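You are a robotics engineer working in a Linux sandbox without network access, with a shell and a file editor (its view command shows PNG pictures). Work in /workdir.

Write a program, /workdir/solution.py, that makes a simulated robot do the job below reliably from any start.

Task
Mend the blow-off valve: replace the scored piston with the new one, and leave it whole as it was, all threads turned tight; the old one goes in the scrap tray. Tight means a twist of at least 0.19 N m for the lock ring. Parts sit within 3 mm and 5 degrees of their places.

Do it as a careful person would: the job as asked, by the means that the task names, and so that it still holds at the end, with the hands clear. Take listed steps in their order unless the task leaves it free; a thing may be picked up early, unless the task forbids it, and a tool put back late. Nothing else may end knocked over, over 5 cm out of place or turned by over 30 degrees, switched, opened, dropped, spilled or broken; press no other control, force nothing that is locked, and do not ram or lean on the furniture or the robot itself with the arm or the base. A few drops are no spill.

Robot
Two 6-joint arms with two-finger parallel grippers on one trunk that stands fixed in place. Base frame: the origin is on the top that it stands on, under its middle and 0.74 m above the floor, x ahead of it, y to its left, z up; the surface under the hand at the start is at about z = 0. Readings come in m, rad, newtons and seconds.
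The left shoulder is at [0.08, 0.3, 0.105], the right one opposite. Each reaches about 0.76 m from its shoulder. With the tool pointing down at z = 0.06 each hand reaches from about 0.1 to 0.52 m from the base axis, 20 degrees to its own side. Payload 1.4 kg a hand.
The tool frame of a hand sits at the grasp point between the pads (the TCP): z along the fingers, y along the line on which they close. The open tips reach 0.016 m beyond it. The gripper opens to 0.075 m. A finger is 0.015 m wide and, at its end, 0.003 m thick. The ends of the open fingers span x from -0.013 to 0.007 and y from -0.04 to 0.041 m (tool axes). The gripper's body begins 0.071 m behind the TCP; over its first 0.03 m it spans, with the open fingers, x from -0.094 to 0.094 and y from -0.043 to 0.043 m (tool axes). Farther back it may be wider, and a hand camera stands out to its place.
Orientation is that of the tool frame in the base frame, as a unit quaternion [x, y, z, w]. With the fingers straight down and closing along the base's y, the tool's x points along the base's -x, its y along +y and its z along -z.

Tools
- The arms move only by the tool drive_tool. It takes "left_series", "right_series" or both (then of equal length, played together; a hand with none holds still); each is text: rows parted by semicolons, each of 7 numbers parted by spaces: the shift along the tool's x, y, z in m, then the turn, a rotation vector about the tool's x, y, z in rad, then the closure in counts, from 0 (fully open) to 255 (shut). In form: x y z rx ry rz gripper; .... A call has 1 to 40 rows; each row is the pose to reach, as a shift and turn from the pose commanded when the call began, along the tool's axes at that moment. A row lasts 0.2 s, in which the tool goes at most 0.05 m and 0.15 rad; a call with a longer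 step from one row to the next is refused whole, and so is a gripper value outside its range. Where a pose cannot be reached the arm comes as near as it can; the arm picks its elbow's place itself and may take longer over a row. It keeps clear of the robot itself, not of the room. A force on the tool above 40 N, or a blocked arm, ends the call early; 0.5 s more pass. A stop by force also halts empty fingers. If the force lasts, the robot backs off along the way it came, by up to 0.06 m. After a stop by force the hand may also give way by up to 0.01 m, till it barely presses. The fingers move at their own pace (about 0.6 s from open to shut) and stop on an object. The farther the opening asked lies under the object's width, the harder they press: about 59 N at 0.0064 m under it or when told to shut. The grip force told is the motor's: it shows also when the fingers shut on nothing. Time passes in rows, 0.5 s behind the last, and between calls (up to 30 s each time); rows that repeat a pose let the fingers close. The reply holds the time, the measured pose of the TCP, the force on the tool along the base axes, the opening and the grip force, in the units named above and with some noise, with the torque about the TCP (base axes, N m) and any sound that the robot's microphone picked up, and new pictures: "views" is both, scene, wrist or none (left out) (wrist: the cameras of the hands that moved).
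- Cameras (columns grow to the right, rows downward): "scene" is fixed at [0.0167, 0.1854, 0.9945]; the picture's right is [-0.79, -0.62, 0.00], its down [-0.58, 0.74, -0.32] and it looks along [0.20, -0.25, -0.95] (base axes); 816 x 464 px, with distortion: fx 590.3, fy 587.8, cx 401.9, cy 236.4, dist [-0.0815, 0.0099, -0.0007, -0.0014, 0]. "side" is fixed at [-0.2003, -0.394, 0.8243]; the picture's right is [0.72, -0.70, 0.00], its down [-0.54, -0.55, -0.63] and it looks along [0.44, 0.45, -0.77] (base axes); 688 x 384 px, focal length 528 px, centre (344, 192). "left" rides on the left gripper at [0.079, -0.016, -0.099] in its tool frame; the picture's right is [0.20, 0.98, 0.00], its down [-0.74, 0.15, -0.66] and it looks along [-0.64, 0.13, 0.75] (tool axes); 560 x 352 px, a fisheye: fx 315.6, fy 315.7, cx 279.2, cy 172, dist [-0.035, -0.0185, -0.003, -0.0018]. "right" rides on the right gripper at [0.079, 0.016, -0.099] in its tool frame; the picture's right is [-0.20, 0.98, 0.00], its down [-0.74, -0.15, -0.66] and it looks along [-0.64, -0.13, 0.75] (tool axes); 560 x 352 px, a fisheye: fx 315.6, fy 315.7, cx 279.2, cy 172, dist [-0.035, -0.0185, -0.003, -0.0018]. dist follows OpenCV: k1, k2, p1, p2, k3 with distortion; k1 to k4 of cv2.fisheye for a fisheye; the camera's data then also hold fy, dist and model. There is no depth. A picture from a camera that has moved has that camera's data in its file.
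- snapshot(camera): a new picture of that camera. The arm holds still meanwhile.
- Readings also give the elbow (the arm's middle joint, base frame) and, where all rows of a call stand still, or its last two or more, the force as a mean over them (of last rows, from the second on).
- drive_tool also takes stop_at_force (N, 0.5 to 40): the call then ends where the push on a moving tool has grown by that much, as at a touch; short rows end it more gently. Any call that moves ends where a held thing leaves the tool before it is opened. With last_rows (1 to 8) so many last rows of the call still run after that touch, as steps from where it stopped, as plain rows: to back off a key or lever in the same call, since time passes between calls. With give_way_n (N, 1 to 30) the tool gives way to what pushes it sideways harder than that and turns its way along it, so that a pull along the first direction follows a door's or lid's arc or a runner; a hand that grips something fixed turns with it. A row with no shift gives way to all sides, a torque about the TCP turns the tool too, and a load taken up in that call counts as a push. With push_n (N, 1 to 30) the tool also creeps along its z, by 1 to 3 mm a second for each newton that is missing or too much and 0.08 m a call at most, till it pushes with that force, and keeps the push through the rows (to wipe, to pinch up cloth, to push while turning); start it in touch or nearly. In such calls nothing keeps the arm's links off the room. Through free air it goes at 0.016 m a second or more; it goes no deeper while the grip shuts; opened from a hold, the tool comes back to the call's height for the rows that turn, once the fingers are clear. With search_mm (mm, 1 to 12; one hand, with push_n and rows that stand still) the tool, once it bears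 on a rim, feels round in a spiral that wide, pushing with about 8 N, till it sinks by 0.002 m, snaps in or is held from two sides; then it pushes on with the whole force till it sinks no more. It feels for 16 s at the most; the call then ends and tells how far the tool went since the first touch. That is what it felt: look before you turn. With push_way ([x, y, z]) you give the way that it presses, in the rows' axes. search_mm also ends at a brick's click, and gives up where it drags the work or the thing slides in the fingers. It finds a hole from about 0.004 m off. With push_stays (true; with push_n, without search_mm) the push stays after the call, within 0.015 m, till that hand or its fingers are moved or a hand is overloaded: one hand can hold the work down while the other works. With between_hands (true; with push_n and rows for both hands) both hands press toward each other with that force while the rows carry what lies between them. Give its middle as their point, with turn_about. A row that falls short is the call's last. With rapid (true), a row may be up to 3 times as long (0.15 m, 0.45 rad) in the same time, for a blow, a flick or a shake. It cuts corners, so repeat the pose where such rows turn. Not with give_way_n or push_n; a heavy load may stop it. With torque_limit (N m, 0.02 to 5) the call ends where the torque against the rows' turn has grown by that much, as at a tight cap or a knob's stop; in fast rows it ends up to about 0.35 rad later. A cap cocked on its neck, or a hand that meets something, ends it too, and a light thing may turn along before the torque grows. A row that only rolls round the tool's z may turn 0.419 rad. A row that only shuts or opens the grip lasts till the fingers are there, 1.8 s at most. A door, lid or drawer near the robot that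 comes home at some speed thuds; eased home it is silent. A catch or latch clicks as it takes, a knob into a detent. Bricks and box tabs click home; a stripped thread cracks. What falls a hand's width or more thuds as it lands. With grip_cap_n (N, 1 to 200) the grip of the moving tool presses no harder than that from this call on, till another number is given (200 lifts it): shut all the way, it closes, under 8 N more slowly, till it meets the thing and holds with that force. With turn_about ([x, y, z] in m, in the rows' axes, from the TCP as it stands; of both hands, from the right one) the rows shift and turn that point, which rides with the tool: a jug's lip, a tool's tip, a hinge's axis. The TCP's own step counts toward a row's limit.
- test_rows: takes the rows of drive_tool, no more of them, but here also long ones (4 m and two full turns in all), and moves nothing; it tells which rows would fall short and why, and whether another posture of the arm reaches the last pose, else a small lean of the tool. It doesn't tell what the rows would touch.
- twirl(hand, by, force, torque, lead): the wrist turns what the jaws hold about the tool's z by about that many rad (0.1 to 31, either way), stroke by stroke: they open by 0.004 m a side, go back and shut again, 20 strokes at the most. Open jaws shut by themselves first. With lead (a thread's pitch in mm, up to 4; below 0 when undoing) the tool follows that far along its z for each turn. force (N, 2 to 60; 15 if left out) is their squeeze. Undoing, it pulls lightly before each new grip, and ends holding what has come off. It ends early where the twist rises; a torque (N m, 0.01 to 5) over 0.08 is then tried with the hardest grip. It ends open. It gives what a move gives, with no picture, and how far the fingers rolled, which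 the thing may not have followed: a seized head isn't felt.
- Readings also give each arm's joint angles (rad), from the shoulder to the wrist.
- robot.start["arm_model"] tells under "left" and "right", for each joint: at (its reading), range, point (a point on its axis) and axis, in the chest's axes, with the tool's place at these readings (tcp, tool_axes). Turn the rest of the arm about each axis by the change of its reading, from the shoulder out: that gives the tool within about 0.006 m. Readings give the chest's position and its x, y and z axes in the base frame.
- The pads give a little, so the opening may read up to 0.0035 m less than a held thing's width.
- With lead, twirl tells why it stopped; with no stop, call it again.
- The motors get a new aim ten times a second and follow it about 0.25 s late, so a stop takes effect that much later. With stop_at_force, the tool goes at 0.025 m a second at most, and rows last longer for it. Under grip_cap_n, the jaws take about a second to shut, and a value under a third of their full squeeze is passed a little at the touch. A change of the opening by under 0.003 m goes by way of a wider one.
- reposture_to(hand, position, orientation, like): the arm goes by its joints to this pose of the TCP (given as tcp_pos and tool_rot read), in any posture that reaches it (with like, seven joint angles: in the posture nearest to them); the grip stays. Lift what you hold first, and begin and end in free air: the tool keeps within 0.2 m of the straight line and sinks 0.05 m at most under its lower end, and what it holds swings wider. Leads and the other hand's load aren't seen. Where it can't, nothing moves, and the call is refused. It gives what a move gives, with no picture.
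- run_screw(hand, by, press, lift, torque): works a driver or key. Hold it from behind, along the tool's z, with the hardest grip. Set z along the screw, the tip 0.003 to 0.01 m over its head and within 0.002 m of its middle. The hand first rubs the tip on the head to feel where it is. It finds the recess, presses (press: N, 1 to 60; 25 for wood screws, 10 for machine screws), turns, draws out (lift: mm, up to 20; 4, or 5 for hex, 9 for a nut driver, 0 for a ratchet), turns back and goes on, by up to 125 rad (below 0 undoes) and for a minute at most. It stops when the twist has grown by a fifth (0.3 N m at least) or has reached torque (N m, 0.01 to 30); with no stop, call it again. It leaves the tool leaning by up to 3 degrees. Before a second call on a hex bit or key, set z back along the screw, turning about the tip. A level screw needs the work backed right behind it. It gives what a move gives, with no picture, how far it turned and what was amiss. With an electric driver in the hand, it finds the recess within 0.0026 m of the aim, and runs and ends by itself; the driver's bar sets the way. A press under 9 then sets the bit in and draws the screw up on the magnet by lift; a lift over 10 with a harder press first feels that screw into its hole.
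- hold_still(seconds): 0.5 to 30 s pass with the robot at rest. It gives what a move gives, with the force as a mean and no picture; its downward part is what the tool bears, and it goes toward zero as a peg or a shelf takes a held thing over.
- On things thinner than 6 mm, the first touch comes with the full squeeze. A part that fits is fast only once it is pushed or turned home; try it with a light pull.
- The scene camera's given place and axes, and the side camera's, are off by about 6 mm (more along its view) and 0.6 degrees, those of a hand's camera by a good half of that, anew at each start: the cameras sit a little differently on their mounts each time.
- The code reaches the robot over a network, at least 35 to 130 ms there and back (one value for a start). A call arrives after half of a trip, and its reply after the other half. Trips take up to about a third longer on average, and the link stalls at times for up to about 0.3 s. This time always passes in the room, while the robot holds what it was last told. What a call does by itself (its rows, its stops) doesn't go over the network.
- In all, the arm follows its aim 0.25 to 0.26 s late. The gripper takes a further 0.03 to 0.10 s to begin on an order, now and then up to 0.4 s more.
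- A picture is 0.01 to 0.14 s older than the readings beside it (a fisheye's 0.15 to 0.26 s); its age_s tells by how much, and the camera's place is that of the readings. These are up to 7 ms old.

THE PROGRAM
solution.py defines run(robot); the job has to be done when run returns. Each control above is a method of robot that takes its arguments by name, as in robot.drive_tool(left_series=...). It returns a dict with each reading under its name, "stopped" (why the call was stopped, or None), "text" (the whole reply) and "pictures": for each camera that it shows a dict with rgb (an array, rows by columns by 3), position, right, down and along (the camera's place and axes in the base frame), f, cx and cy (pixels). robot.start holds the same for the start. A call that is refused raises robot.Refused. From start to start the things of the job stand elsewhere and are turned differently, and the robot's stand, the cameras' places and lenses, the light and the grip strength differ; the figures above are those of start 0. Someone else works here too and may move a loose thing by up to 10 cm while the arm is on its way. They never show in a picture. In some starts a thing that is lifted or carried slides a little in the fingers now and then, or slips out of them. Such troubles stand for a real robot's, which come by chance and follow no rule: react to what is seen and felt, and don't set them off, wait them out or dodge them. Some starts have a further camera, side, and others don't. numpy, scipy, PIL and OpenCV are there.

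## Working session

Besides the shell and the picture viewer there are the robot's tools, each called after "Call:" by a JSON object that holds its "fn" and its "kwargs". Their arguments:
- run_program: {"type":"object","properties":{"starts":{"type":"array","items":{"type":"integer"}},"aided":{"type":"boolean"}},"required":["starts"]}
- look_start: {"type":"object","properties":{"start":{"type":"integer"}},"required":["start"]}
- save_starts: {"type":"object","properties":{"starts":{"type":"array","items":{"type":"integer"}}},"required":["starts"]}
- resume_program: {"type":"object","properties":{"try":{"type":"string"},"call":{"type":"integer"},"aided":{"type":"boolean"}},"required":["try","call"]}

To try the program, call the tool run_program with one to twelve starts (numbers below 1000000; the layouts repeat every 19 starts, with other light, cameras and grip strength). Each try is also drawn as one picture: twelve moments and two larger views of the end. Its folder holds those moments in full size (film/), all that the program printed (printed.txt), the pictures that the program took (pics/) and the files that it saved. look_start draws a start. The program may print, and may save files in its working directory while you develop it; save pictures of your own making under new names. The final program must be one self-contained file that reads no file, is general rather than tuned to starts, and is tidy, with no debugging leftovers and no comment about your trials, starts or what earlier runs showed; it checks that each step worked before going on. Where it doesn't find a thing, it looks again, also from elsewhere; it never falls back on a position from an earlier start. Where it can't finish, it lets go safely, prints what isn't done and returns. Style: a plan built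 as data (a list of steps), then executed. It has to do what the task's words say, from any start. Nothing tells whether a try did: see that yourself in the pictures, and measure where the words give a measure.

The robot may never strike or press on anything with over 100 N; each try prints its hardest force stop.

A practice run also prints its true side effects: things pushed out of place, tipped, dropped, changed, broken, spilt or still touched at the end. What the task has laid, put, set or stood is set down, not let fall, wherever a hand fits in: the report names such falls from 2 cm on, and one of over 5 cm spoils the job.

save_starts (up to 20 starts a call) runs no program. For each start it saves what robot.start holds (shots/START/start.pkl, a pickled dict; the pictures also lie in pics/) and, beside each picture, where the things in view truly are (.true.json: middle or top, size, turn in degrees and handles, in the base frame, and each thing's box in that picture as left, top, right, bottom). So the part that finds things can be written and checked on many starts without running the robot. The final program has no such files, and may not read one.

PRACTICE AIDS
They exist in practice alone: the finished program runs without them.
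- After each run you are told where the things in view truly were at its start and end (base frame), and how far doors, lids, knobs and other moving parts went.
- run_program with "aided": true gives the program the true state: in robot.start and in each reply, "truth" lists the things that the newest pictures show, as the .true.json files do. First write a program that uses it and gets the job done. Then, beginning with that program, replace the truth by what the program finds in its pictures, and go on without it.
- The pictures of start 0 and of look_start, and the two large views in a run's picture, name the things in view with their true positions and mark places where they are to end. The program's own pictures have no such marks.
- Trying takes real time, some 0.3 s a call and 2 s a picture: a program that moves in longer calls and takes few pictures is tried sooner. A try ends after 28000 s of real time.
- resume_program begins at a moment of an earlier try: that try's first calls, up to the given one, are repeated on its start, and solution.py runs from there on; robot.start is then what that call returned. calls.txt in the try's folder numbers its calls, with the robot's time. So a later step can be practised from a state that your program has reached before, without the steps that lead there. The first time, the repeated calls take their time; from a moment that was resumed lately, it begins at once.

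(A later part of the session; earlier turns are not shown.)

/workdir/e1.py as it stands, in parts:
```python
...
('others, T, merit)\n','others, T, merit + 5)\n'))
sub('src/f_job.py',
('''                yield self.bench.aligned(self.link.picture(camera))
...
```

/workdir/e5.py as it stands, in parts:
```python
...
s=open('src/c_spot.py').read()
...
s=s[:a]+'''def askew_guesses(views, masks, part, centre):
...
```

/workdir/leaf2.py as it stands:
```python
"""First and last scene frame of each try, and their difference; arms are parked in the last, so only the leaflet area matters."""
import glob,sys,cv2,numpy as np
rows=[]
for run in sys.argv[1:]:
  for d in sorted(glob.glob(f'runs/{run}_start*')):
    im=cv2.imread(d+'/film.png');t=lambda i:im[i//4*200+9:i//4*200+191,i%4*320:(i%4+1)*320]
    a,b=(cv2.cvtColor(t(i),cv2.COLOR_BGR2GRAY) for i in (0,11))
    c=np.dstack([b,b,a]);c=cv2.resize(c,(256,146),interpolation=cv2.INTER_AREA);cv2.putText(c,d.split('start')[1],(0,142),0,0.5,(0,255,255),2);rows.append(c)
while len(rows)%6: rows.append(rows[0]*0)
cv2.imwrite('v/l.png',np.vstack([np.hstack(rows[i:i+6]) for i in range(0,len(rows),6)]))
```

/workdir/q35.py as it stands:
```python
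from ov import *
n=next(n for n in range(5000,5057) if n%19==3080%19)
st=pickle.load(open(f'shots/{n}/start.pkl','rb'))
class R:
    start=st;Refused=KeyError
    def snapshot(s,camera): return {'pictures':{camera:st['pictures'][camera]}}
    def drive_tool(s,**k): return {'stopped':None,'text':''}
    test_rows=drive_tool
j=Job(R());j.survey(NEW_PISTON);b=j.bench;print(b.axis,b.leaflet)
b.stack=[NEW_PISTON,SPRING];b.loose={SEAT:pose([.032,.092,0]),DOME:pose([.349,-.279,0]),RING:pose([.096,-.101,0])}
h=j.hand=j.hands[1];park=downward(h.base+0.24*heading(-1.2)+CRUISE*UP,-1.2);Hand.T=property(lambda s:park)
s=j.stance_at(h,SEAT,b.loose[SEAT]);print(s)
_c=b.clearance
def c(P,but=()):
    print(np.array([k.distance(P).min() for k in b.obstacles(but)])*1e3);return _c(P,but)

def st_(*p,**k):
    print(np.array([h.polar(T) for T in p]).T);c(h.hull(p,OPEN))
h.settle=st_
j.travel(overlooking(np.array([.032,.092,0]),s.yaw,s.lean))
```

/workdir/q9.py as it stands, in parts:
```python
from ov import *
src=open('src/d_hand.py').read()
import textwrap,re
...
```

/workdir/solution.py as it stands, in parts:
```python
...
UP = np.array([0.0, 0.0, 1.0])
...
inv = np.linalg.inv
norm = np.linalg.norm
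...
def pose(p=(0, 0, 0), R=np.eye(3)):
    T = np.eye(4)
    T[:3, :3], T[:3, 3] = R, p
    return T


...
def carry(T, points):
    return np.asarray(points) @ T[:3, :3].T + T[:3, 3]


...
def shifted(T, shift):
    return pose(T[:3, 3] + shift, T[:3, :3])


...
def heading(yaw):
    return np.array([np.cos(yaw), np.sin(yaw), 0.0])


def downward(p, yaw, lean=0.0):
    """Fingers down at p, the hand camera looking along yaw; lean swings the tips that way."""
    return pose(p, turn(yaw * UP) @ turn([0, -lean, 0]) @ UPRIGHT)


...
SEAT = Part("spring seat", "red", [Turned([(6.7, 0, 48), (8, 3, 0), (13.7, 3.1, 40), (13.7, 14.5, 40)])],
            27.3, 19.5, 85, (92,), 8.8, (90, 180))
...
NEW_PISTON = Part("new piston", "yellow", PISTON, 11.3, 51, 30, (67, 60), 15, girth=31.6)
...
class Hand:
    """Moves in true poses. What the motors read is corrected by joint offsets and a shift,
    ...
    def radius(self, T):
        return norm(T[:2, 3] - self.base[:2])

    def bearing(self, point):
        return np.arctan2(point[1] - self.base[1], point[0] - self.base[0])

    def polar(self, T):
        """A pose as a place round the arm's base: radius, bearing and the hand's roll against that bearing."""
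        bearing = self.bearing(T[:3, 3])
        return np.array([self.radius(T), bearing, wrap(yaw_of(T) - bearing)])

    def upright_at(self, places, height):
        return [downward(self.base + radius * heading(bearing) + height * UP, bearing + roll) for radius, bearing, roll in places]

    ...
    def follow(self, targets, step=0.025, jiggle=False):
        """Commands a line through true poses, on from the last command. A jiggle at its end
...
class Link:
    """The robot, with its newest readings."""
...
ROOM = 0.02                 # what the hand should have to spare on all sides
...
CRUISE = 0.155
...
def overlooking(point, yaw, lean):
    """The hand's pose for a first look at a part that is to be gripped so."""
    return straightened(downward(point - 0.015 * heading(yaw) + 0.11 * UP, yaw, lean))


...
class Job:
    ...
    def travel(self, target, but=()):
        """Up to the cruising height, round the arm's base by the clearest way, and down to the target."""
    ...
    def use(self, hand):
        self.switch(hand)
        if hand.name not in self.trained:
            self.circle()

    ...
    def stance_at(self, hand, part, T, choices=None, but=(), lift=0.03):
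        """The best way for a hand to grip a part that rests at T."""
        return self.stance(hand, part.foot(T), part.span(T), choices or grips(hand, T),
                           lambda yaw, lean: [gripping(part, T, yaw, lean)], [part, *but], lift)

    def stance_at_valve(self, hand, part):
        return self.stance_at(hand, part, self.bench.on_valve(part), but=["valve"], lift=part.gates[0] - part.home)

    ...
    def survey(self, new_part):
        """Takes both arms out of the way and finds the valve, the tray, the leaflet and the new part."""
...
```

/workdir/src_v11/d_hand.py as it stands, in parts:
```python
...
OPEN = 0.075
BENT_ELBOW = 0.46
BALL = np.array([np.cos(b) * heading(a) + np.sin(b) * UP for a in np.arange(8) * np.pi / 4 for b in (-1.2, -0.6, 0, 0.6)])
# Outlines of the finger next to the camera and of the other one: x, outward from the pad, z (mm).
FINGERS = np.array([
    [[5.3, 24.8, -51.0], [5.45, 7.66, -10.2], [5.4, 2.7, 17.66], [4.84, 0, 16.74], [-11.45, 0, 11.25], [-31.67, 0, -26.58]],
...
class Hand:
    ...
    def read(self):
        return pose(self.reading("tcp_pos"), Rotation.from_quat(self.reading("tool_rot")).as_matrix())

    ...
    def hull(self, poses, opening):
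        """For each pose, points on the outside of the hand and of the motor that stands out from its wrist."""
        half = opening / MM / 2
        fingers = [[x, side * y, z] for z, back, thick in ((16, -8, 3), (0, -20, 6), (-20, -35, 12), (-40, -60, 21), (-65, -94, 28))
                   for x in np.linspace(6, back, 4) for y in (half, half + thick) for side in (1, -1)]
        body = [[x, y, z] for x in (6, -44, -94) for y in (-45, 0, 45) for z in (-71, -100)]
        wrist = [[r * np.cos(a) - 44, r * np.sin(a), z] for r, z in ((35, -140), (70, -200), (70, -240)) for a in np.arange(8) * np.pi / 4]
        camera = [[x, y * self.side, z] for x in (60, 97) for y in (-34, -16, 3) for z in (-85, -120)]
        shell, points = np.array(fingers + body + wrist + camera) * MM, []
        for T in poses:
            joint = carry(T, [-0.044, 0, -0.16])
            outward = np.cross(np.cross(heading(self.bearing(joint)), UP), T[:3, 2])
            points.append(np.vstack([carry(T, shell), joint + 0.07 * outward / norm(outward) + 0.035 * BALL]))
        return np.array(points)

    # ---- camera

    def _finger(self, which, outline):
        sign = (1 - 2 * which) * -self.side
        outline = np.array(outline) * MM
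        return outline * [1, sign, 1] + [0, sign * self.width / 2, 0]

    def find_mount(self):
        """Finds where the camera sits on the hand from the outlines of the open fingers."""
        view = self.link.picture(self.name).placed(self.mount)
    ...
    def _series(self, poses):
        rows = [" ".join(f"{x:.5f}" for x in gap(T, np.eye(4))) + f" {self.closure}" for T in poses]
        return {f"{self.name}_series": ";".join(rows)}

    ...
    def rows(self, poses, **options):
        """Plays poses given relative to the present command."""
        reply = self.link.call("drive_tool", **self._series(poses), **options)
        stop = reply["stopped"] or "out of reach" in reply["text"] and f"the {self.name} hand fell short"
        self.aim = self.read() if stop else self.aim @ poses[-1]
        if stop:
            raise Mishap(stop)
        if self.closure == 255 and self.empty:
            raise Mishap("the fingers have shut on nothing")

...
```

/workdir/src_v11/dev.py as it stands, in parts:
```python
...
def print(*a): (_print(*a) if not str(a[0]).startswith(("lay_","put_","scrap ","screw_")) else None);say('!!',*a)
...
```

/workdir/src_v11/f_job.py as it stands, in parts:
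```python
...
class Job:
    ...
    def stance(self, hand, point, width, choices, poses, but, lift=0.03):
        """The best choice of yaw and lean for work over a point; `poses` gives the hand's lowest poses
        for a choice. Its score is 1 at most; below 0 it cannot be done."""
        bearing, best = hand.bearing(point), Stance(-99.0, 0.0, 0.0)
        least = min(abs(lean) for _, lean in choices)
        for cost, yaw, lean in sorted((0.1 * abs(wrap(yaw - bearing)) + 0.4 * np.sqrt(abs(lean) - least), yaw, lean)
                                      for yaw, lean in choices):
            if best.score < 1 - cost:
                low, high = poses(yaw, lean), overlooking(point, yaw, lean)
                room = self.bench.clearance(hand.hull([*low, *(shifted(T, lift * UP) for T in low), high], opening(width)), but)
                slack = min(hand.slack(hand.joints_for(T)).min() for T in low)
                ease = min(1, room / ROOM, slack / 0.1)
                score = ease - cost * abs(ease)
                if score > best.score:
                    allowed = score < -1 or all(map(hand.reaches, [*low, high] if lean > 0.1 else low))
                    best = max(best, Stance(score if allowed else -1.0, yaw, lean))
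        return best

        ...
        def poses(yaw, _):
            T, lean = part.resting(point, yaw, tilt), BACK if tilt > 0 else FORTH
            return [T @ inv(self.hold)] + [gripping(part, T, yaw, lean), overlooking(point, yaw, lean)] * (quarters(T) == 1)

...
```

View /workdir/v/l.png

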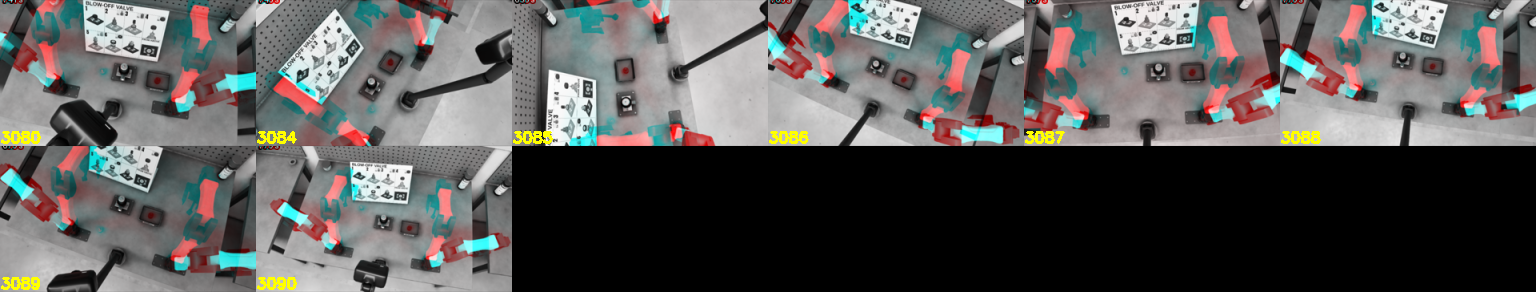

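View /workdir/v/m.png

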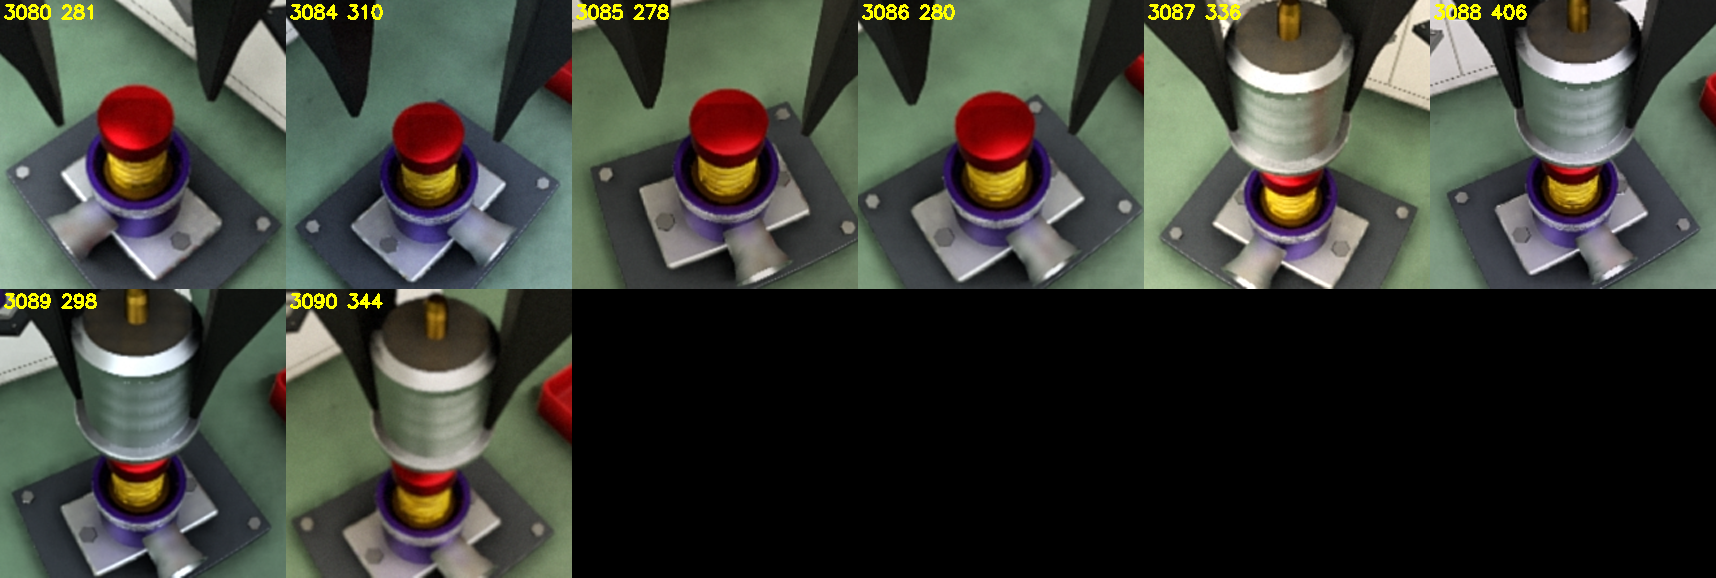

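Call:
{"fn": "run_program", "kwargs": {"starts": [3080,0,15,18,14,1,13], "aided": true}}

```text
start 3080: the program ran to its end; ended at 310 s after 88 calls; force stops 0; side effects: none; picture: runs/046_start3080/film.png
truly, at the start (base frame, m): new piston middle [0.199, 0.097, 0.027], turned -77.0 degrees; valve dome middle [0.215, -0.02, 0.088], turned -90.0 degrees; lock ring middle [0.215, -0.02, 0.062], turned -90.0 degrees; scrap top [0.2, -0.21, 0.004], turned -90.0 degrees; scrap tray middle [0.2, -0.21, 0.015], turned -90.0 degrees; leaflet middle [0.412, 0.019, 0.133], turned -89.0 degrees; aerosol can middle [0.63, -0.58, 0.098], turned -76.0 degrees
truly, at the end (base frame, m): new piston middle [0.199, 0.097, 0.027], turned -77.0 degrees; valve dome middle [0.215, -0.02, 0.088], turned -90.0 degrees; lock ring middle [0.215, -0.02, 0.062], turned -90.0 degrees; scrap top [0.2, -0.21, 0.004], turned -90.0 degrees; scrap tray middle [0.2, -0.21, 0.015], turned -90.0 degrees
right [0.03 0.09] 0.41 park spot* valve* spot* park*
right [0.04 0.14] 0.85 park spot* valve spot park*
right [ 0.02 -0.12] 0.11 park spot* valve* spot* park*
left [ 0.12 -0.11] 0.61 park spot* valve spot park*
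left [ 0.08 -0.11] 0.9 park spot* valve spot park*
left [ 0.09 -0.12] 0.88 park spot* valve spot park*

start 0: the program ran to its end; ended at 358 s after 152 calls; force stops 0; side effects: none; picture: runs/046_start0/film.png
truly, at the start (base frame, m): new piston middle [0.289, 0.124, 0.027], turned 101.0 degrees; valve dome middle [0.215, -0.02, 0.088], turned -90.0 degrees; lock ring middle [0.215, -0.02, 0.062], turned -90.0 degrees; scrap top [0.2, -0.21, 0.004], turned -90.0 degrees; scrap tray middle [0.2, -0.21, 0.015], turned -90.0 degrees; leaflet middle [0.487, -0.004, 0.133], turned -99.0 degrees; sealed tub middle [0.63, 0.53, 0.025], turned -104.0 degrees; aerosol can middle [0.63, -0.58, 0.098], turned -76.0 degrees
truly, at the end (base frame, m): new piston middle [0.289, 0.124, 0.027], turned 101.0 degrees; valve dome middle [0.215, -0.02, 0.088], turned -90.0 degrees; lock ring middle [0.215, -0.02, 0.062], turned -90.0 degrees; scrap top [0.2, -0.21, 0.004], turned -90.0 degrees; scrap tray middle [0.2, -0.21, 0.015], turned -90.0 degrees
right [0.03 0.09] 0.41 park spot* valve* spot* park*
right [0.04 0.14] 0.85 park spot* valve spot park*
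right [ 0.02 -0.12] 0.11 park spot* valve* spot* park*
left [ 0.05 -0.09] 0.88 park spot* valve* spot* park*
left [ 0.11 -0.19] 0.38 park spot* valve spot park*
left [ 0.03 -0.09] 0.48 park spot* valve* spot* park*

start 15: the program ran to its end; ended at 368 s after 188 calls; force stops 0; side effects: none; picture: runs/046_start15/film.png
truly, at the start (base frame, m): new piston middle [0.158, 0.195, 0.027], turned 27.0 degrees; valve dome middle [0.215, 0.08, 0.088], turned -90.0 degrees; lock ring middle [0.215, 0.08, 0.062], turned -90.0 degrees; scrap top [0.2, -0.11, 0.004], turned -90.0 degrees; leaflet middle [0.478, 0.054, 0.133], turned -106.0 degrees; scrap tray middle [0.2, -0.11, 0.015], turned -90.0 degrees; aerosol can middle [0.63, -0.48, 0.098], turned -76.0 degrees; sealed tub middle [0.63, 0.63, 0.025], turned -104.0 degrees
truly, at the end (base frame, m): new piston middle [0.158, 0.195, 0.027], turned 27.0 degrees; valve dome middle [0.215, 0.08, 0.088], turned -90.0 degrees; lock ring middle [0.215, 0.08, 0.062], turned -90.0 degrees; scrap top [0.2, -0.11, 0.004], turned -90.0 degrees; scrap tray middle [0.2, -0.11, 0.015], turned -90.0 degrees
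right [0.03 0.09] 0.41 park spot* valve* spot* park*
right [0.04 0.14] 0.85 park spot* valve spot park*
right [ 0.02 -0.12] 0.11 park spot* valve* spot* park*
left [ 0.14 -0.17] 0.38 park spot* valve spot park*
left [ 0.05 -0.09] 0.88 park spot* valve* spot* park*
left [ 0.11 -0.16] 0.39 park spot* valve spot park*

start 18: the program ran to its end; ended at 291 s after 148 calls; force stops 0; side effects: none; picture: runs/046_start18/film.png
truly, at the start (base frame, m): new piston middle [0.261, 0.246, 0.027], turned 80.0 degrees; valve dome middle [0.215, 0.13, 0.088], turned -90.0 degrees; lock ring middle [0.215, 0.13, 0.062], turned -90.0 degrees; scrap top [0.2, -0.06, 0.004], turned -90.0 degrees; leaflet middle [0.461, 0.195, 0.133], turned -80.0 degrees; aerosol can middle [0.63, -0.43, 0.098], turned -76.0 degrees; scrap tray middle [0.2, -0.06, 0.015], turned -90.0 degrees
truly, at the end (base frame, m): new piston middle [0.261, 0.246, 0.027], turned 80.0 degrees; valve dome middle [0.215, 0.13, 0.088], turned -90.0 degrees; lock ring middle [0.215, 0.13, 0.062], turned -90.0 degrees; scrap top [0.2, -0.06, 0.004], turned -90.0 degrees
right [0.03 0.09] 0.41 park spot* park*
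right [ 0.02 -0.12] 0.11 park spot* park*
left [ 0.12 -0.07] 0.4 park spot* valve* spot* park*
left [ 0.07 -0.07] 0.36 park spot* valve* spot* park*
left [ 0.   -0.15] 0.91 park spot* valve spot park*

start 14: the program ran to its end; ended at 379 s after 157 calls; force stops 0; side effects: none; picture: runs/046_start14/film.png
truly, at the start (base frame, m): new piston middle [0.182, 0.112, 0.027], turned -13.0 degrees; valve dome middle [0.265, -0.02, 0.088], turned -90.0 degrees; lock ring middle [0.265, -0.02, 0.062], turned -90.0 degrees; scrap top [0.25, -0.21, 0.004], turned -90.0 degrees; leaflet middle [0.498, -0.154, 0.133], turned -80.0 degrees; scrap tray middle [0.25, -0.21, 0.015], turned -90.0 degrees; sealed tub middle [0.68, 0.53, 0.025], turned -104.0 degrees; aerosol can middle [0.68, -0.58, 0.098], turned -76.0 degrees
truly, at the end (base frame, m): new piston middle [0.182, 0.112, 0.027], turned -13.0 degrees; valve dome middle [0.265, -0.02, 0.088], turned -90.0 degrees; lock ring middle [0.265, -0.02, 0.062], turned -90.0 degrees; scrap top [0.25, -0.21, 0.004], turned -90.0 degrees; scrap tray middle [0.25, -0.21, 0.015], turned -90.0 degrees
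right [0.03 0.09] 0.41 park spot* valve* spot* park*
right [ 0.02 -0.12] 0.11 park spot* valve* spot* park*
right [0.1  0.18] 0.1 park spot* valve spot park*
left [ 0.14 -0.17] 0.85 park spot* valve spot park*
left [ 0.05 -0.09] 0.88 park spot* valve* spot* park*
left [ 0.11 -0.16] 0.61 park spot* valve spot park*

start 1: the program crashed; ended at 91 s after 38 calls; force stops 0; side effects: none; picture: runs/046_start1/film.png
truly, at the start (base frame, m): new piston middle [0.161, 0.202, 0.027], turned 36.0 degrees; valve dome middle [0.165, 0.08, 0.088], turned -90.0 degrees; lock ring middle [0.165, 0.08, 0.062], turned -90.0 degrees; scrap top [0.15, -0.11, 0.004], turned -90.0 degrees; leaflet middle [0.405, 0.095, 0.133], turned -95.0 degrees; aerosol can middle [0.58, -0.48, 0.098], turned -76.0 degrees; scrap tray middle [0.15, -0.11, 0.015], turned -90.0 degrees; sealed tub middle [0.58, 0.63, 0.025], turned -104.0 degrees
truly, at the end (base frame, m): new piston middle [0.161, 0.202, 0.027], turned 36.0 degrees; valve dome middle [0.165, 0.08, 0.088], turned -90.0 degrees; lock ring middle [0.165, 0.08, 0.062], turned -90.0 degrees; scrap top [0.15, -0.11, 0.004], turned -90.0 degrees; scrap tray middle [0.15, -0.11, 0.015], turned -90.0 degrees; leaflet middle [0.405, 0.095, 0.133], turned -95.0 degrees
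right [0.03 0.09] 0.2 park spot* valve spot park MISHAP the right hand fell short
right [0.04 0.14] 0.82 park MISHAP the right hand fell short spot MISHAP the right hand fell short valve MISHAP the right hand fell short spot MISHAP the right hand fell short park MISHAP the right hand fell short
right [ 0.02 -0.12] 0.11 park MISHAP the right hand fell short spot MISHAP the right hand fell short valve MISHAP the right hand fell short spot MISHAP the right hand fell short park MISHAP the right hand fell short
Traceback (most recent call last):
  File "solution.py", line 1799, in run
    j.use(h); done = 0
    ~~~~~^^^
  File "solution.py", line 1209, in use
    self.switch(hand)
    ~~~~~~~~~~~^^^^^^
  File "solution.py", line 1205, in switch
    self.park()
    ~~~~~~~~~^^
  File "solution.py", line 1200, in park
    self.travel(downward(hand.base + 0.24 * heading(1.2 * hand.side) + CRUISE * UP, 1.2 * hand.side))
    ~~~~~~~~~~~^^^^^^^^^^^^^^^^^^^^^^^^^^^^^^^^^^^^^^^^^^^^^^^^^^^^^^^^^^^^^^^^^^^^^^^^^^^^^^^^^^^^^^
  File "solution.py", line 1192, in travel
    hand.settle(*hand.upright_at(way, height), target, within=0.004)
    ~~~~~~~~~~~^^^^^^^^^^^^^^^^^^^^^^^^^^^^^^^^^^^^^^^^^^^^^^^^^^^^^
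  File "solution.py", line 945, in settle
    self.follow(targets, jiggle=True, **options)
    ~~~~~~~~~~~^^^^^^^^^^^^^^^^^^^^^^^^^^^^^^^^^
  File "solution.py", line 940, in follow
    self.rows([inv(self.aim) @ T for T in path[first:first + 40]])
    ~~~~~~~~~^^^^^^^^^^^^^^^^^^^^^^^^^^^^^^^^^^^^^^^^^^^^^^^^^^^^^
  File "solution.py", line 909, in rows
    raise Mishap(stop)
<run_path>.Mishap: the right hand fell short

start 13: the program ran to its end; ended at 313 s after 152 calls; force stops 0; side effects: none; picture: runs/046_start13/film.png
truly, at the start (base frame, m): new piston middle [0.102, -0.018, 0.027], turned -1.0 degrees; valve dome middle [0.215, 0.08, 0.088], turned -90.0 degrees; lock ring middle [0.215, 0.08, 0.062], turned -90.0 degrees; scrap top [0.2, -0.11, 0.004], turned -90.0 degrees; leaflet middle [0.469, 0.131, 0.133], turned -76.0 degrees; scrap tray middle [0.2, -0.11, 0.015], turned -90.0 degrees; aerosol can middle [0.63, -0.48, 0.098], turned -76.0 degrees
truly, at the end (base frame, m): new piston middle [0.102, -0.018, 0.027], turned -1.0 degrees; valve dome middle [0.215, 0.08, 0.088], turned -90.0 degrees; lock ring middle [0.215, 0.08, 0.062], turned -90.0 degrees; scrap top [0.2, -0.11, 0.004], turned -90.0 degrees; scrap tray middle [0.2, -0.11, 0.015], turned -90.0 degrees
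right [0.03 0.09] 0.41 park spot* valve* spot* park*
right [ 0.02 -0.12] 0.11 park spot* valve* spot* park*
left [ 0.12 -0.07] 0.21 park spot* valve spot park*
left [ 0.   -0.15] 0.91 park spot* valve spot park*
left [ 0.03 -0.09] 0.48 park spot* valve* spot* park*
```

```bash
cd /workdir; cp final_v5.py solution.py; tail -18 runs/046_start1/calls.txt | cut -c1-420; python3 leaf2.py 046
```

```text
21 64.0 s drive_tool
22 68.3 s drive_tool
23 72.5 s drive_tool
24 74.6 s drive_tool
25 74.7 s test_rows
26 74.8 s test_rows
27 74.9 s test_rows
28 76.8 s drive_tool
29 78.3 s drive_tool
30 79.3 s drive_tool
31 80.9 s drive_tool
32 82.7 s drive_tool
33 84.5 s drive_tool
34 85.5 s drive_tool
35 86.4 s drive_tool
36 87.3 s drive_tool
37 89.2 s drive_tool
38 91.0 s drive_tool
```

View /workdir/runs/046_start1/film.png

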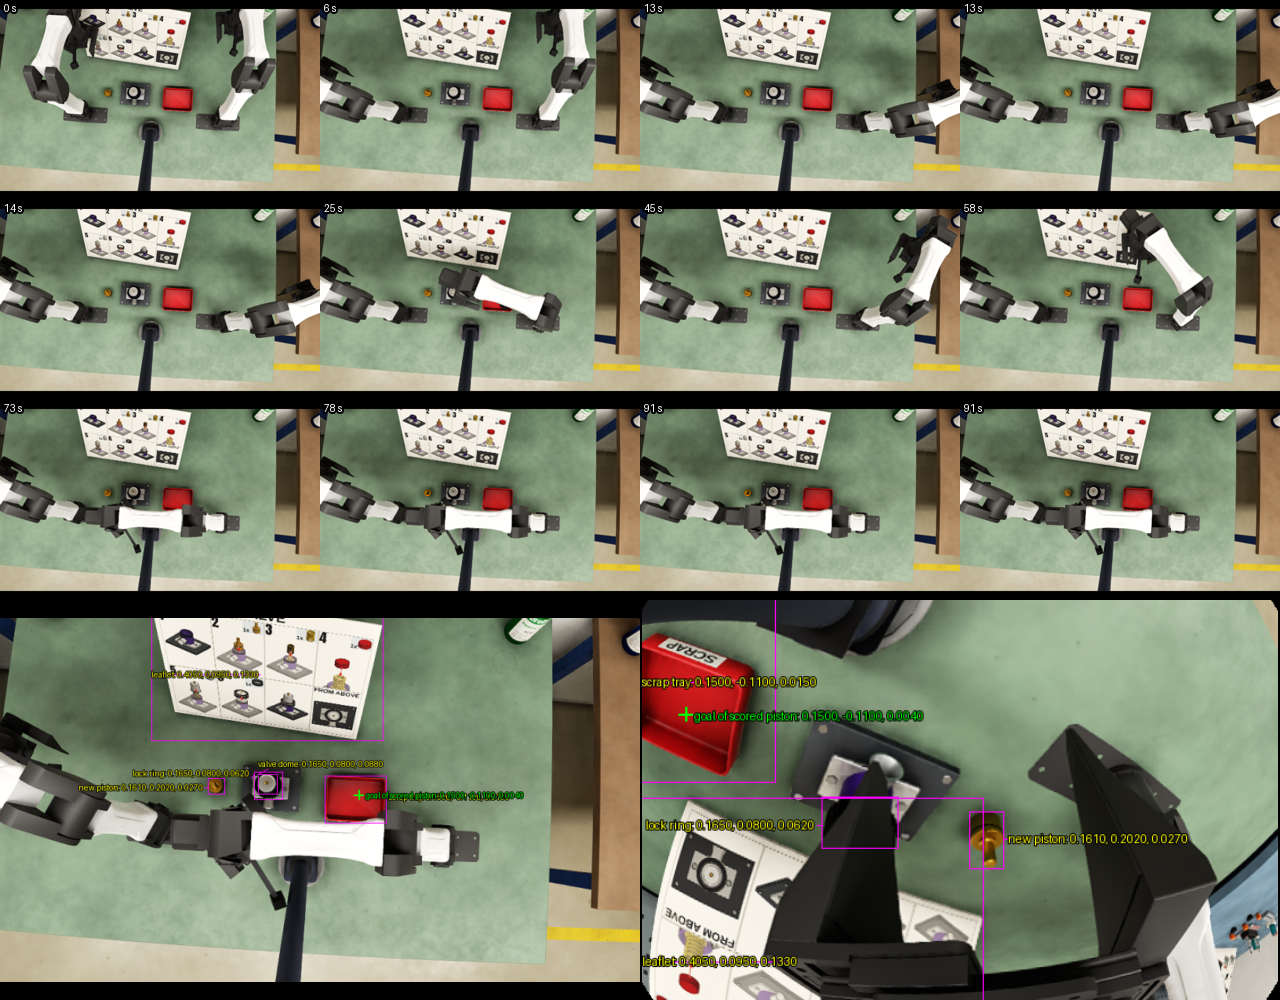

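View /workdir/v/l.png

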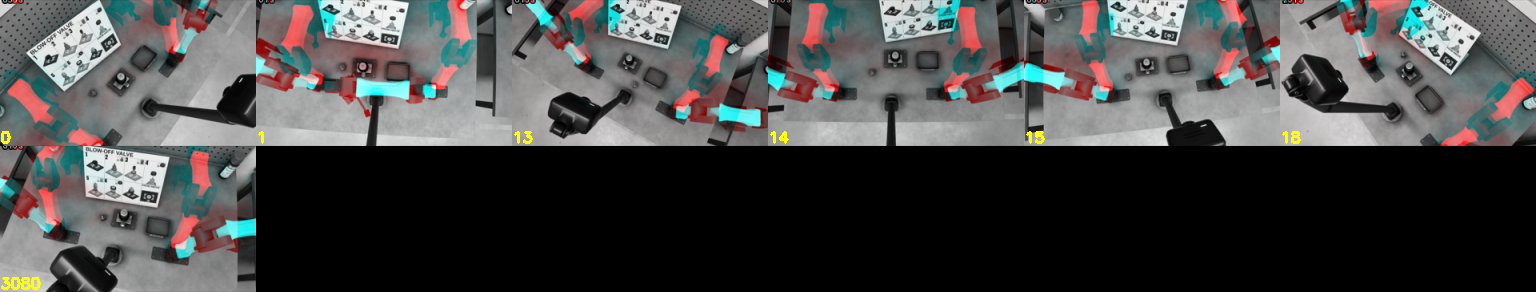

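```bash
cd /workdir; cat > exp20.py <<'EOF'

np.set_printoptions(precision=2, suppress=True, linewidth=250)
_call = Link.call
def call(s, name, **k):
    r = _call(s, name, **k)
    if name == 'drive_tool' and 'out of reach' in r['text']:
        print([l for l in r['text'].split('\n') if 'reach' in l or 'stopped' in l]); print(r['right_joint angles'], r['right_tcp_pos'], r['right_elbow'])
    return r
Link.call = call
_settle = Hand.settle
def run(robot):
    j = Job(robot); j.survey(NEW_PISTON); b = j.bench; h = j.hands[1]; j.use(h)
    park = downward(h.base + 0.24 * heading(1.2 * h.side) + CRUISE * UP, 1.2 * h.side)
    sv = j.stance_at_valve(h, SEAT); p = np.array([.032, .092, 0]); s = j.stance_at(h, SEAT, pose(p)); o = overlooking(p, s.yaw, s.lean)
    def settle(s, *T, **k):
        print(np.array([h.polar(t) for t in T]).T[:, :14], len(T)); return _settle(s, *T, **k)
    Hand.settle = settle
    for name, T in [('park', park), ('spot', o), ('valve', downward(b.axis + .15 * UP, sv.yaw)), ('spot', o), ('park', park), ('park', park)]:
        print(name, h.joints, h.polar(h.T), h.offsets)
        try: j.travel(T)
        except Mishap as m: print('MISHAP', m)
EOF
cat final_v5.py exp20.py > solution.py
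```

```text
(no output)
```

Call:
{"fn": "run_program", "kwargs": {"starts": [1], "aided": true}}

```text
start 1: the program ran to its end; ended at 79 s after 25 calls; force stops 0; side effects: none; picture: runs/047_start1/film.png
truly, at the start (base frame, m): new piston middle [0.161, 0.202, 0.027], turned 36.0 degrees; valve dome middle [0.165, 0.08, 0.088], turned -90.0 degrees; lock ring middle [0.165, 0.08, 0.062], turned -90.0 degrees; scrap top [0.15, -0.11, 0.004], turned -90.0 degrees; leaflet middle [0.405, 0.095, 0.133], turned -95.0 degrees; aerosol can middle [0.58, -0.48, 0.098], turned -76.0 degrees; scrap tray middle [0.15, -0.11, 0.015], turned -90.0 degrees; sealed tub middle [0.58, 0.63, 0.025], turned -104.0 degrees
truly, at the end (base frame, m): new piston middle [0.161, 0.202, 0.027], turned 36.0 degrees; valve dome middle [0.165, 0.08, 0.088], turned -90.0 degrees; lock ring middle [0.165, 0.08, 0.062], turned -90.0 degrees; scrap top [0.15, -0.11, 0.004], turned -90.0 degrees; scrap tray middle [0.15, -0.11, 0.015], turned -90.0 degrees; leaflet middle [0.405, 0.095, 0.133], turned -95.0 degrees
 0.   -0.01]
[[0.34 0.31 0.28 0.28 0.28 0.28 0.27 0.27 0.27 0.27 0.27 0.27 0.26 0.26]
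 [1.3  1.3  1.3  1.2  1.1  1.   0.9  0.8  0.7  0.6  0.5  0.4  0.3  0.2 ]
 [0.01 0.01 0.01 0.01 0.01 0.01 0.01 0.01 0.01 0.01 0.01 0.01 0.01 0.01]] 29
spot [-1.21  0.06  1.61  1.47  1.55  0.05] [ 0.24 -1.2   0.  ] [ 0.01  0.   -0.    0.01  0.02 -0.05  0.    0.   -0.01]
[[ 0.24  0.26  0.26  0.26  0.26  0.26  0.26  0.26  0.26  0.26  0.26  0.26  0.26  0.26]
 [-1.2  -1.1  -1.   -0.9  -0.8  -0.7  -0.6  -0.5  -0.4  -0.3  -0.2  -0.1   0.    0.1 ]
 [ 0.   -0.02 -0.16 -0.3  -0.44 -0.44 -0.44 -0.44 -0.44 -0.44 -0.44 -0.44 -0.44 -0.44]] 30
valve [1.58 0.57 1.12 1.45 1.55 0.9 ] [ 0.38  1.67 -0.93] [ 0.01  0.   -0.    0.01  0.02 -0.05  0.    0.   -0.01]
[[ 0.38  0.38  0.39  0.39  0.39  0.39  0.39  0.39  0.39]
 [ 1.67  1.62  1.57  1.51  1.46  1.41  1.35  1.3   1.3 ]
 [-0.93 -1.06 -1.18 -1.3  -1.43 -1.55 -1.68 -1.8  -1.8 ]] 9
spot [1.18 0.42 1.18 1.49 1.55 1.74] [ 0.39  1.3  -1.8 ] [ 0.01  0.   -0.    0.01  0.02 -0.05  0.    0.   -0.01]
[[ 0.39  0.39  0.39  0.39  0.39  0.39  0.39  0.38  0.38]
 [ 1.3   1.35  1.41  1.46  1.51  1.57  1.62  1.67  1.67]
 [-1.8  -1.67 -1.55 -1.43 -1.3  -1.18 -1.05 -0.93 -0.93]] 9
park [1.58 0.57 1.12 1.45 1.55 0.9 ] [ 0.38  1.68 -0.93] [ 0.01  0.   -0.    0.01  0.02 -0.05  0.    0.   -0.01]
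[[ 0.38  0.38  0.38  0.38  0.38  0.35  0.32  0.29  0.29  0.26  0.26  0.26  0.26  0.26]
 [ 1.68  1.6   1.5   1.4   1.3   1.2   1.1   1.    0.9   0.8   0.7   0.6   0.5   0.4 ]
 [-0.93 -1.   -1.   -1.   -1.   -0.86 -0.72 -0.58 -0.58 -0.44 -0.44 -0.3  -0.3  -0.16]] 31
["right hand out of reach, approached as far as the arm can: row 2 (row 2: the arm would meet the robot's body; short by 0.006 m and 0.017 rad)"]
[1.576, 0.492, 0.0, 1.073, 1.471, 1.545, 0.899] [0.0188, 0.0872, 0.1581] [0.059, -0.1551, 0.3378]
MISHAP the right hand fell short
park [1.58 0.49 1.07 1.47 1.54 0.9 ] [ 0.39  1.67 -0.93] [ 0.01  0.   -0.    0.01  0.02 -0.05  0.    0.   -0.01]
[[ 0.38  0.38  0.38  0.38  0.38  0.35  0.32  0.29  0.29  0.26  0.26  0.26  0.26  0.26]
 [ 1.69  1.6   1.5   1.4   1.3   1.2   1.1   1.    0.9   0.8   0.7   0.6   0.5   0.4 ]
 [-0.94 -1.   -1.   -1.   -1.   -0.86 -0.72 -0.58 -0.58 -0.44 -0.44 -0.3  -0.3  -0.16]] 31
["right hand out of reach, approached as far as the arm can: row 1 (row 1: the arm would meet the robot's body; short by 0.01 m and 0.0 rad)"]
[1.58, 0.492, 0.0, 1.073, 1.471, 1.545, 0.897] [0.0179, 0.087, 0.1584] [0.059, -0.1551, 0.3378]
MISHAP the right hand fell short
```

```bash
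cd /workdir; grep -rhoE "\(row [0-9]+: [^;]*;" runs/*/out.txt runs/*/printed.txt 2>/dev/null | sed 's/row [0-9]*//' | sort | uniq -c; python3 - <<'EOF'
def sub(f,a,b):
    s=open(f).read();assert s.count(a)==1,(f,a,s.count(a));open(f,'w').write(s.replace(a,b))
sub('src/d_hand.py','''BENT_ELBOW = 0.46
''','''BENT_ELBOW = 0.46
WRIST = np.array([-0.044, 0, -0.16])
PAST_TRUNK = 0.062          # the forearm passes the trunk's axis no nearer than this
''')
sub('src/d_hand.py','joint = carry(T, [-0.044, 0, -0.16])','joint = carry(T, WRIST)')
sub('src/d_hand.py','''    # ---- camera
''','''    def elbow_room(self, poses):
        """What the arm has to spare beside the trunk at some poses."""
        arms = np.linspace(self.base, [carry(T, WRIST) for T in poses], 30)
        return norm(arms[..., :2], axis=-1).min() - PAST_TRUNK

    # ---- camera
''')
sub('src/d_hand.py','''        """Plays poses given relative to the present command."""
        reply = self.link.call("drive_tool", **self._series(poses), **options)
        stop = reply["stopped"] or "out of reach" in reply["text"] and f"the {self.name} hand fell short"
''','''        """Plays poses given relative to the present command. An arm that has come up against the trunk backs away from it."""
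        reply = self.link.call("drive_tool", **self._series(poses), **options)
        stop = reply["stopped"] or "out of reach" in reply["text"] and f"the {self.name} hand fell short"
        if stop and "robot's body" in reply["text"]:
            self.link.call("drive_tool", **self._series([pose(0.012 * self.read()[0, :3])] * 2))
''')
sub('src/f_job.py','''                ease = min(1, room / ROOM, slack / 0.1)''','''                ease = min(1, room / ROOM, hand.elbow_room([*low, high]) / ROOM, slack / 0.1)''')
EOF
sh fin.sh; cp solution.py final_v6.py; python3 q35.py | cut -c1-150
sed -i 's/s = j.stance_at(h, SEAT, pose(p)); o = overlooking(p, s.yaw, s.lean)/s = j.stance_at(h, SEAT, pose(p)); print(s); o = overlooking(p, 0.74, 0)/; s/        print(np.array(\[h.polar(t) for t in T\]).T\[:, :14\], len(T)); return/        return/; s/print(name, h.joints, h.polar(h.T), h.offsets)/print(name, h.polar(h.T), h.T[2,3], gap(h.aim,h.read())*1e3)/; s/(.park., park), (.park., park)\]/("park", park), ("park", park), ("park", park), ("park", park)]/' exp20.py; cat final_v6.py exp20.py > solution.py
```

```text
      2 (: joint 4 at its end (1 is at the shoulder);
      3 (: joint 6 at its end (1 is at the shoulder);
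     13 (: the arm would meet the other arm;
    110 (: the arm would meet the robot's body;
[ 0.22 -0.02  0.  ] [array([ 0.33, -0.19], dtype=float32), array([0.32, 0.23], dtype=float32)]
Stance(score=np.float64(-0.08402181235139719), yaw=np.float64(0.1420856671012678), lean=0)
[[ 0.24  0.26  0.26  0.26  0.26  0.26  0.26  0.26  0.26  0.26  0.26  0.26  0.26  0.26  0.26  0.26  0.26  0.26  0.29  0.29  0.29  0.29  0.29  0.29  0.3
 [-1.2  -1.1  -1.   -0.9  -0.8  -0.7  -0.6  -0.5  -0.4  -0.3  -0.2  -0.1   0.    0.1   0.2   0.3   0.4   0.5   0.6   0.7   0.8   0.9   1.    1.1   1.2
 [ 0.   -0.14 -0.28 -0.42 -0.56 -0.7  -0.84 -0.84 -0.84 -0.84 -0.84 -0.84 -0.84 -0.84 -0.84 -0.84 -0.84 -0.84 -0.98 -0.98 -0.98 -0.98 -0.98 -0.98 -1.1
[ 14.    -8.3   95.17 133.08 122.98  51.    88.98 109.62  24.28 103.9  179.65  83.17  76.   137.9 ]
```

Call:
{"fn": "run_program", "kwargs": {"starts": [1], "aided": true}}

```text
start 1: the program ran to its end; ended at 90 s after 32 calls; force stops 0; side effects: none; picture: runs/048_start1/film.png
truly, at the start (base frame, m): new piston middle [0.161, 0.202, 0.027], turned 36.0 degrees; valve dome middle [0.165, 0.08, 0.088], turned -90.0 degrees; lock ring middle [0.165, 0.08, 0.062], turned -90.0 degrees; scrap top [0.15, -0.11, 0.004], turned -90.0 degrees; leaflet middle [0.405, 0.095, 0.133], turned -95.0 degrees; aerosol can middle [0.58, -0.48, 0.098], turned -76.0 degrees; scrap tray middle [0.15, -0.11, 0.015], turned -90.0 degrees; sealed tub middle [0.58, 0.63, 0.025], turned -104.0 degrees
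truly, at the end (base frame, m): new piston middle [0.161, 0.202, 0.027], turned 36.0 degrees; valve dome middle [0.165, 0.08, 0.088], turned -90.0 degrees; lock ring middle [0.165, 0.08, 0.062], turned -90.0 degrees; scrap top [0.15, -0.11, 0.004], turned -90.0 degrees; aerosol can middle [0.58, -0.48, 0.098], turned -76.0 degrees; scrap tray middle [0.15, -0.11, 0.015], turned -90.0 degrees
Stance(score=np.float64(-0.08266882101377507), yaw=np.float64(0.1423575940801307), lean=0)
park [0.35 1.3  0.01] 0.15391664731546065 [ 0.59 -0.68  0.79  6.07  0.33 -3.2 ]
spot [ 0.24 -1.2  -0.  ] 0.15631968239016314 [ 0.31  1.08 -0.38  3.84 -1.75  1.08]
["right hand out of reach, approached as far as the arm can: row 19 (row 19: the arm would meet the robot's body; short by 0.004 m and 0.017 rad)"]
[1.576, 0.468, 0.0, 1.086, 1.47, 1.548, 0.923] [0.0196, 0.0846, 0.1639] [0.0591, -0.1609, 0.3411]
MISHAP the right hand fell short
valve [ 0.38  1.64 -0.92] 0.15480202966362575 [0. 0. 0. 0. 0. 0.]
["right hand out of reach, approached as far as the arm can: row 1 (row 1: the arm would meet the robot's body; short by 0.007 m and 0.0 rad)"]
[1.548, 0.471, 0.0, 1.08, 1.473, 1.546, 0.894] [0.0302, 0.0848, 0.1641] [0.0631, -0.16, 0.3399]
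MISHAP the right hand fell short
spot [ 0.38  1.6  -0.88] 0.1553596752425313 [0. 0. 0. 0. 0. 0.]
["right hand out of reach, approached as far as the arm can: row 2 (row 2: the arm would meet the robot's body; short by 0.022 m and 0.017 rad)"]
[1.52, 0.468, 0.0, 1.091, 1.478, 1.546, 0.86] [0.0418, 0.0812, 0.1625] [0.0668, -0.1611, 0.3412]
MISHAP the right hand fell short
park [ 0.38  1.59 -0.86] 0.15312909400900834 [0. 0. 0. 0. 0. 0.]
["right hand out of reach, approached as far as the arm can: row 3 (row 3: the arm would meet the robot's body; short by 0.011 m and 0.017 rad)"]
[1.506, 0.4, 0.0, 1.18, 1.475, 1.546, 0.84] [0.0467, 0.0614, 0.1651] [0.068, -0.1778, 0.3481]
MISHAP the right hand fell short
park [ 0.36  1.57 -0.84] 0.1567043563206094 [0. 0. 0. 0. 0. 0.]
park [ 0.24 -1.19 -0.01] 0.15691664229174118 [-2.36 -1.15 -2.03 -0.62 -0.71 -3.15]
park [ 0.24 -1.2   0.  ] 0.1548283015194649 [-1.46 -1.73 -1.46 -5.23 -4.56 -2.71]
```

```bash
cd /workdir; cat > exp21.py <<'EOF'

import pickle
def run(robot):
    j = Job(robot); h = j.hand = j.hands[1]
    for g in j.hands:
        j.hand, T = g, g.T
        g.follow([shifted(T, (0.22 - g.radius(T)) * heading(g.bearing(T[:3, 3])) + 0.02 * UP)]); j.park()
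    out = []
    for z in 0.06, 0.155:
      for r in 0.2, 0.24, 0.28, 0.32, 0.36, 0.39, 0.42, 0.46:
        for roll in -1.8, -1.4, -1.0, -0.6, 0, 0.6, 1.2, 1.8:
            pl = [(r, -0.5, roll), (r, 0.4, roll)] + [(r, b, roll) for b in np.arange(1.1, 2.04, 0.025)]
            Ts = h.upright_at(pl, z)
            try: t = j.link.call("test_rows", **h._series([inv(h.aim) @ T for T in Ts]))["text"]
            except Mishap as m: t = 'REFUSED ' + str(m)
            out.append((z, r, roll, pl, Ts, t))
    pickle.dump((h.base, out), open('map.pkl', 'wb'))
    print(h.base, out[-20][-1][:900])
EOF
cat final_v6.py exp21.py > solution.py
```

```text
(no output)
```

Call:
{"fn": "run_program", "kwargs": {"starts": [1,0,3080], "aided": true}}

```text
start 1: the program ran to its end; ended at 26 s after 132 calls; force stops 0; side effects: none; picture: runs/049_start1/film.png
truly, at the start (base frame, m): new piston middle [0.161, 0.202, 0.027], turned 36.0 degrees; valve dome middle [0.165, 0.08, 0.088], turned -90.0 degrees; lock ring middle [0.165, 0.08, 0.062], turned -90.0 degrees; scrap top [0.15, -0.11, 0.004], turned -90.0 degrees; leaflet middle [0.405, 0.095, 0.133], turned -95.0 degrees; aerosol can middle [0.58, -0.48, 0.098], turned -76.0 degrees; scrap tray middle [0.15, -0.11, 0.015], turned -90.0 degrees; sealed tub middle [0.58, 0.63, 0.025], turned -104.0 degrees
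truly, at the end (base frame, m): new piston middle [0.161, 0.202, 0.027], turned 36.0 degrees; valve dome middle [0.165, 0.08, 0.088], turned -90.0 degrees; lock ring middle [0.165, 0.08, 0.062], turned -90.0 degrees; scrap top [0.15, -0.11, 0.004], turned -90.0 degrees; scrap tray middle [0.15, -0.11, 0.015], turned -90.0 degrees; aerosol can middle [0.58, -0.48, 0.098], turned -76.0 degrees
[ 0.0601 -0.3     0.    ] right hand would fall short: row 1, 2, 3, 4, 5, 6, 7, 8, 9, 10, 11, 12, 13, 14, 15, 16, 17, 18, 19, 20, 21, 22, 23, 24, 25, 26, 27, 28, 29, 30, 31, 32, 33, 34, 35, 36, 37, 38, 39, 40 (row 1: joint 4 at its end (1 is at the shoulder); short by 0.065 m and 0.175 rad; no clear posture reaches the last pose from here)

start 0: the program ran to its end; ended at 26 s after 132 calls; force stops 0; side effects: none; picture: runs/049_start0/film.png
truly, at the start (base frame, m): new piston middle [0.289, 0.124, 0.027], turned 101.0 degrees; valve dome middle [0.215, -0.02, 0.088], turned -90.0 degrees; lock ring middle [0.215, -0.02, 0.062], turned -90.0 degrees; scrap top [0.2, -0.21, 0.004], turned -90.0 degrees; scrap tray middle [0.2, -0.21, 0.015], turned -90.0 degrees; leaflet middle [0.487, -0.004, 0.133], turned -99.0 degrees; sealed tub middle [0.63, 0.53, 0.025], turned -104.0 degrees; aerosol can middle [0.63, -0.58, 0.098], turned -76.0 degrees
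truly, at the end (base frame, m): new piston middle [0.289, 0.124, 0.027], turned 101.0 degrees; valve dome middle [0.215, -0.02, 0.088], turned -90.0 degrees; lock ring middle [0.215, -0.02, 0.062], turned -90.0 degrees; scrap top [0.2, -0.21, 0.004], turned -90.0 degrees; scrap tray middle [0.2, -0.21, 0.015], turned -90.0 degrees
[ 0.0601 -0.3     0.    ] right hand would fall short: row 1, 2, 3, 4, 5, 6, 7, 8, 9, 10, 11, 12, 13, 14, 15, 16, 17, 18, 19, 20, 21, 22, 23, 24, 25, 26, 27, 28, 29, 30, 31, 32, 33, 34, 35, 36, 37, 38, 39, 40 (row 1: joint 4 at its end (1 is at the shoulder); short by 0.065 m and 0.175 rad; no clear posture reaches the last pose from here)

start 3080: the program ran to its end; ended at 30 s after 132 calls; force stops 0; side effects: none; picture: runs/049_start3080/film.png
truly, at the start (base frame, m): new piston middle [0.199, 0.097, 0.027], turned -77.0 degrees; valve dome middle [0.215, -0.02, 0.088], turned -90.0 degrees; lock ring middle [0.215, -0.02, 0.062], turned -90.0 degrees; scrap top [0.2, -0.21, 0.004], turned -90.0 degrees; scrap tray middle [0.2, -0.21, 0.015], turned -90.0 degrees; leaflet middle [0.412, 0.019, 0.133], turned -89.0 degrees; aerosol can middle [0.63, -0.58, 0.098], turned -76.0 degrees
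truly, at the end (base frame, m): new piston middle [0.199, 0.097, 0.027], turned -77.0 degrees; valve dome middle [0.215, -0.02, 0.088], turned -90.0 degrees; lock ring middle [0.215, -0.02, 0.062], turned -90.0 degrees; scrap top [0.2, -0.21, 0.004], turned -90.0 degrees; scrap tray middle [0.2, -0.21, 0.015], turned -90.0 degrees
[ 0.0599 -0.3     0.    ] right hand would fall short: row 1, 2, 3, 4, 5, 6, 7, 8, 9, 10, 11, 12, 13, 14, 15, 16, 17, 18, 19, 20, 21, 22, 23, 24, 25, 26, 27, 28, 29, 30, 31, 32, 33, 34, 35, 36, 37, 38, 39, 40 (row 1: joint 4 at its end (1 is at the shoulder); short by 0.065 m and 0.175 rad; no clear posture reaches the last pose from here)
```

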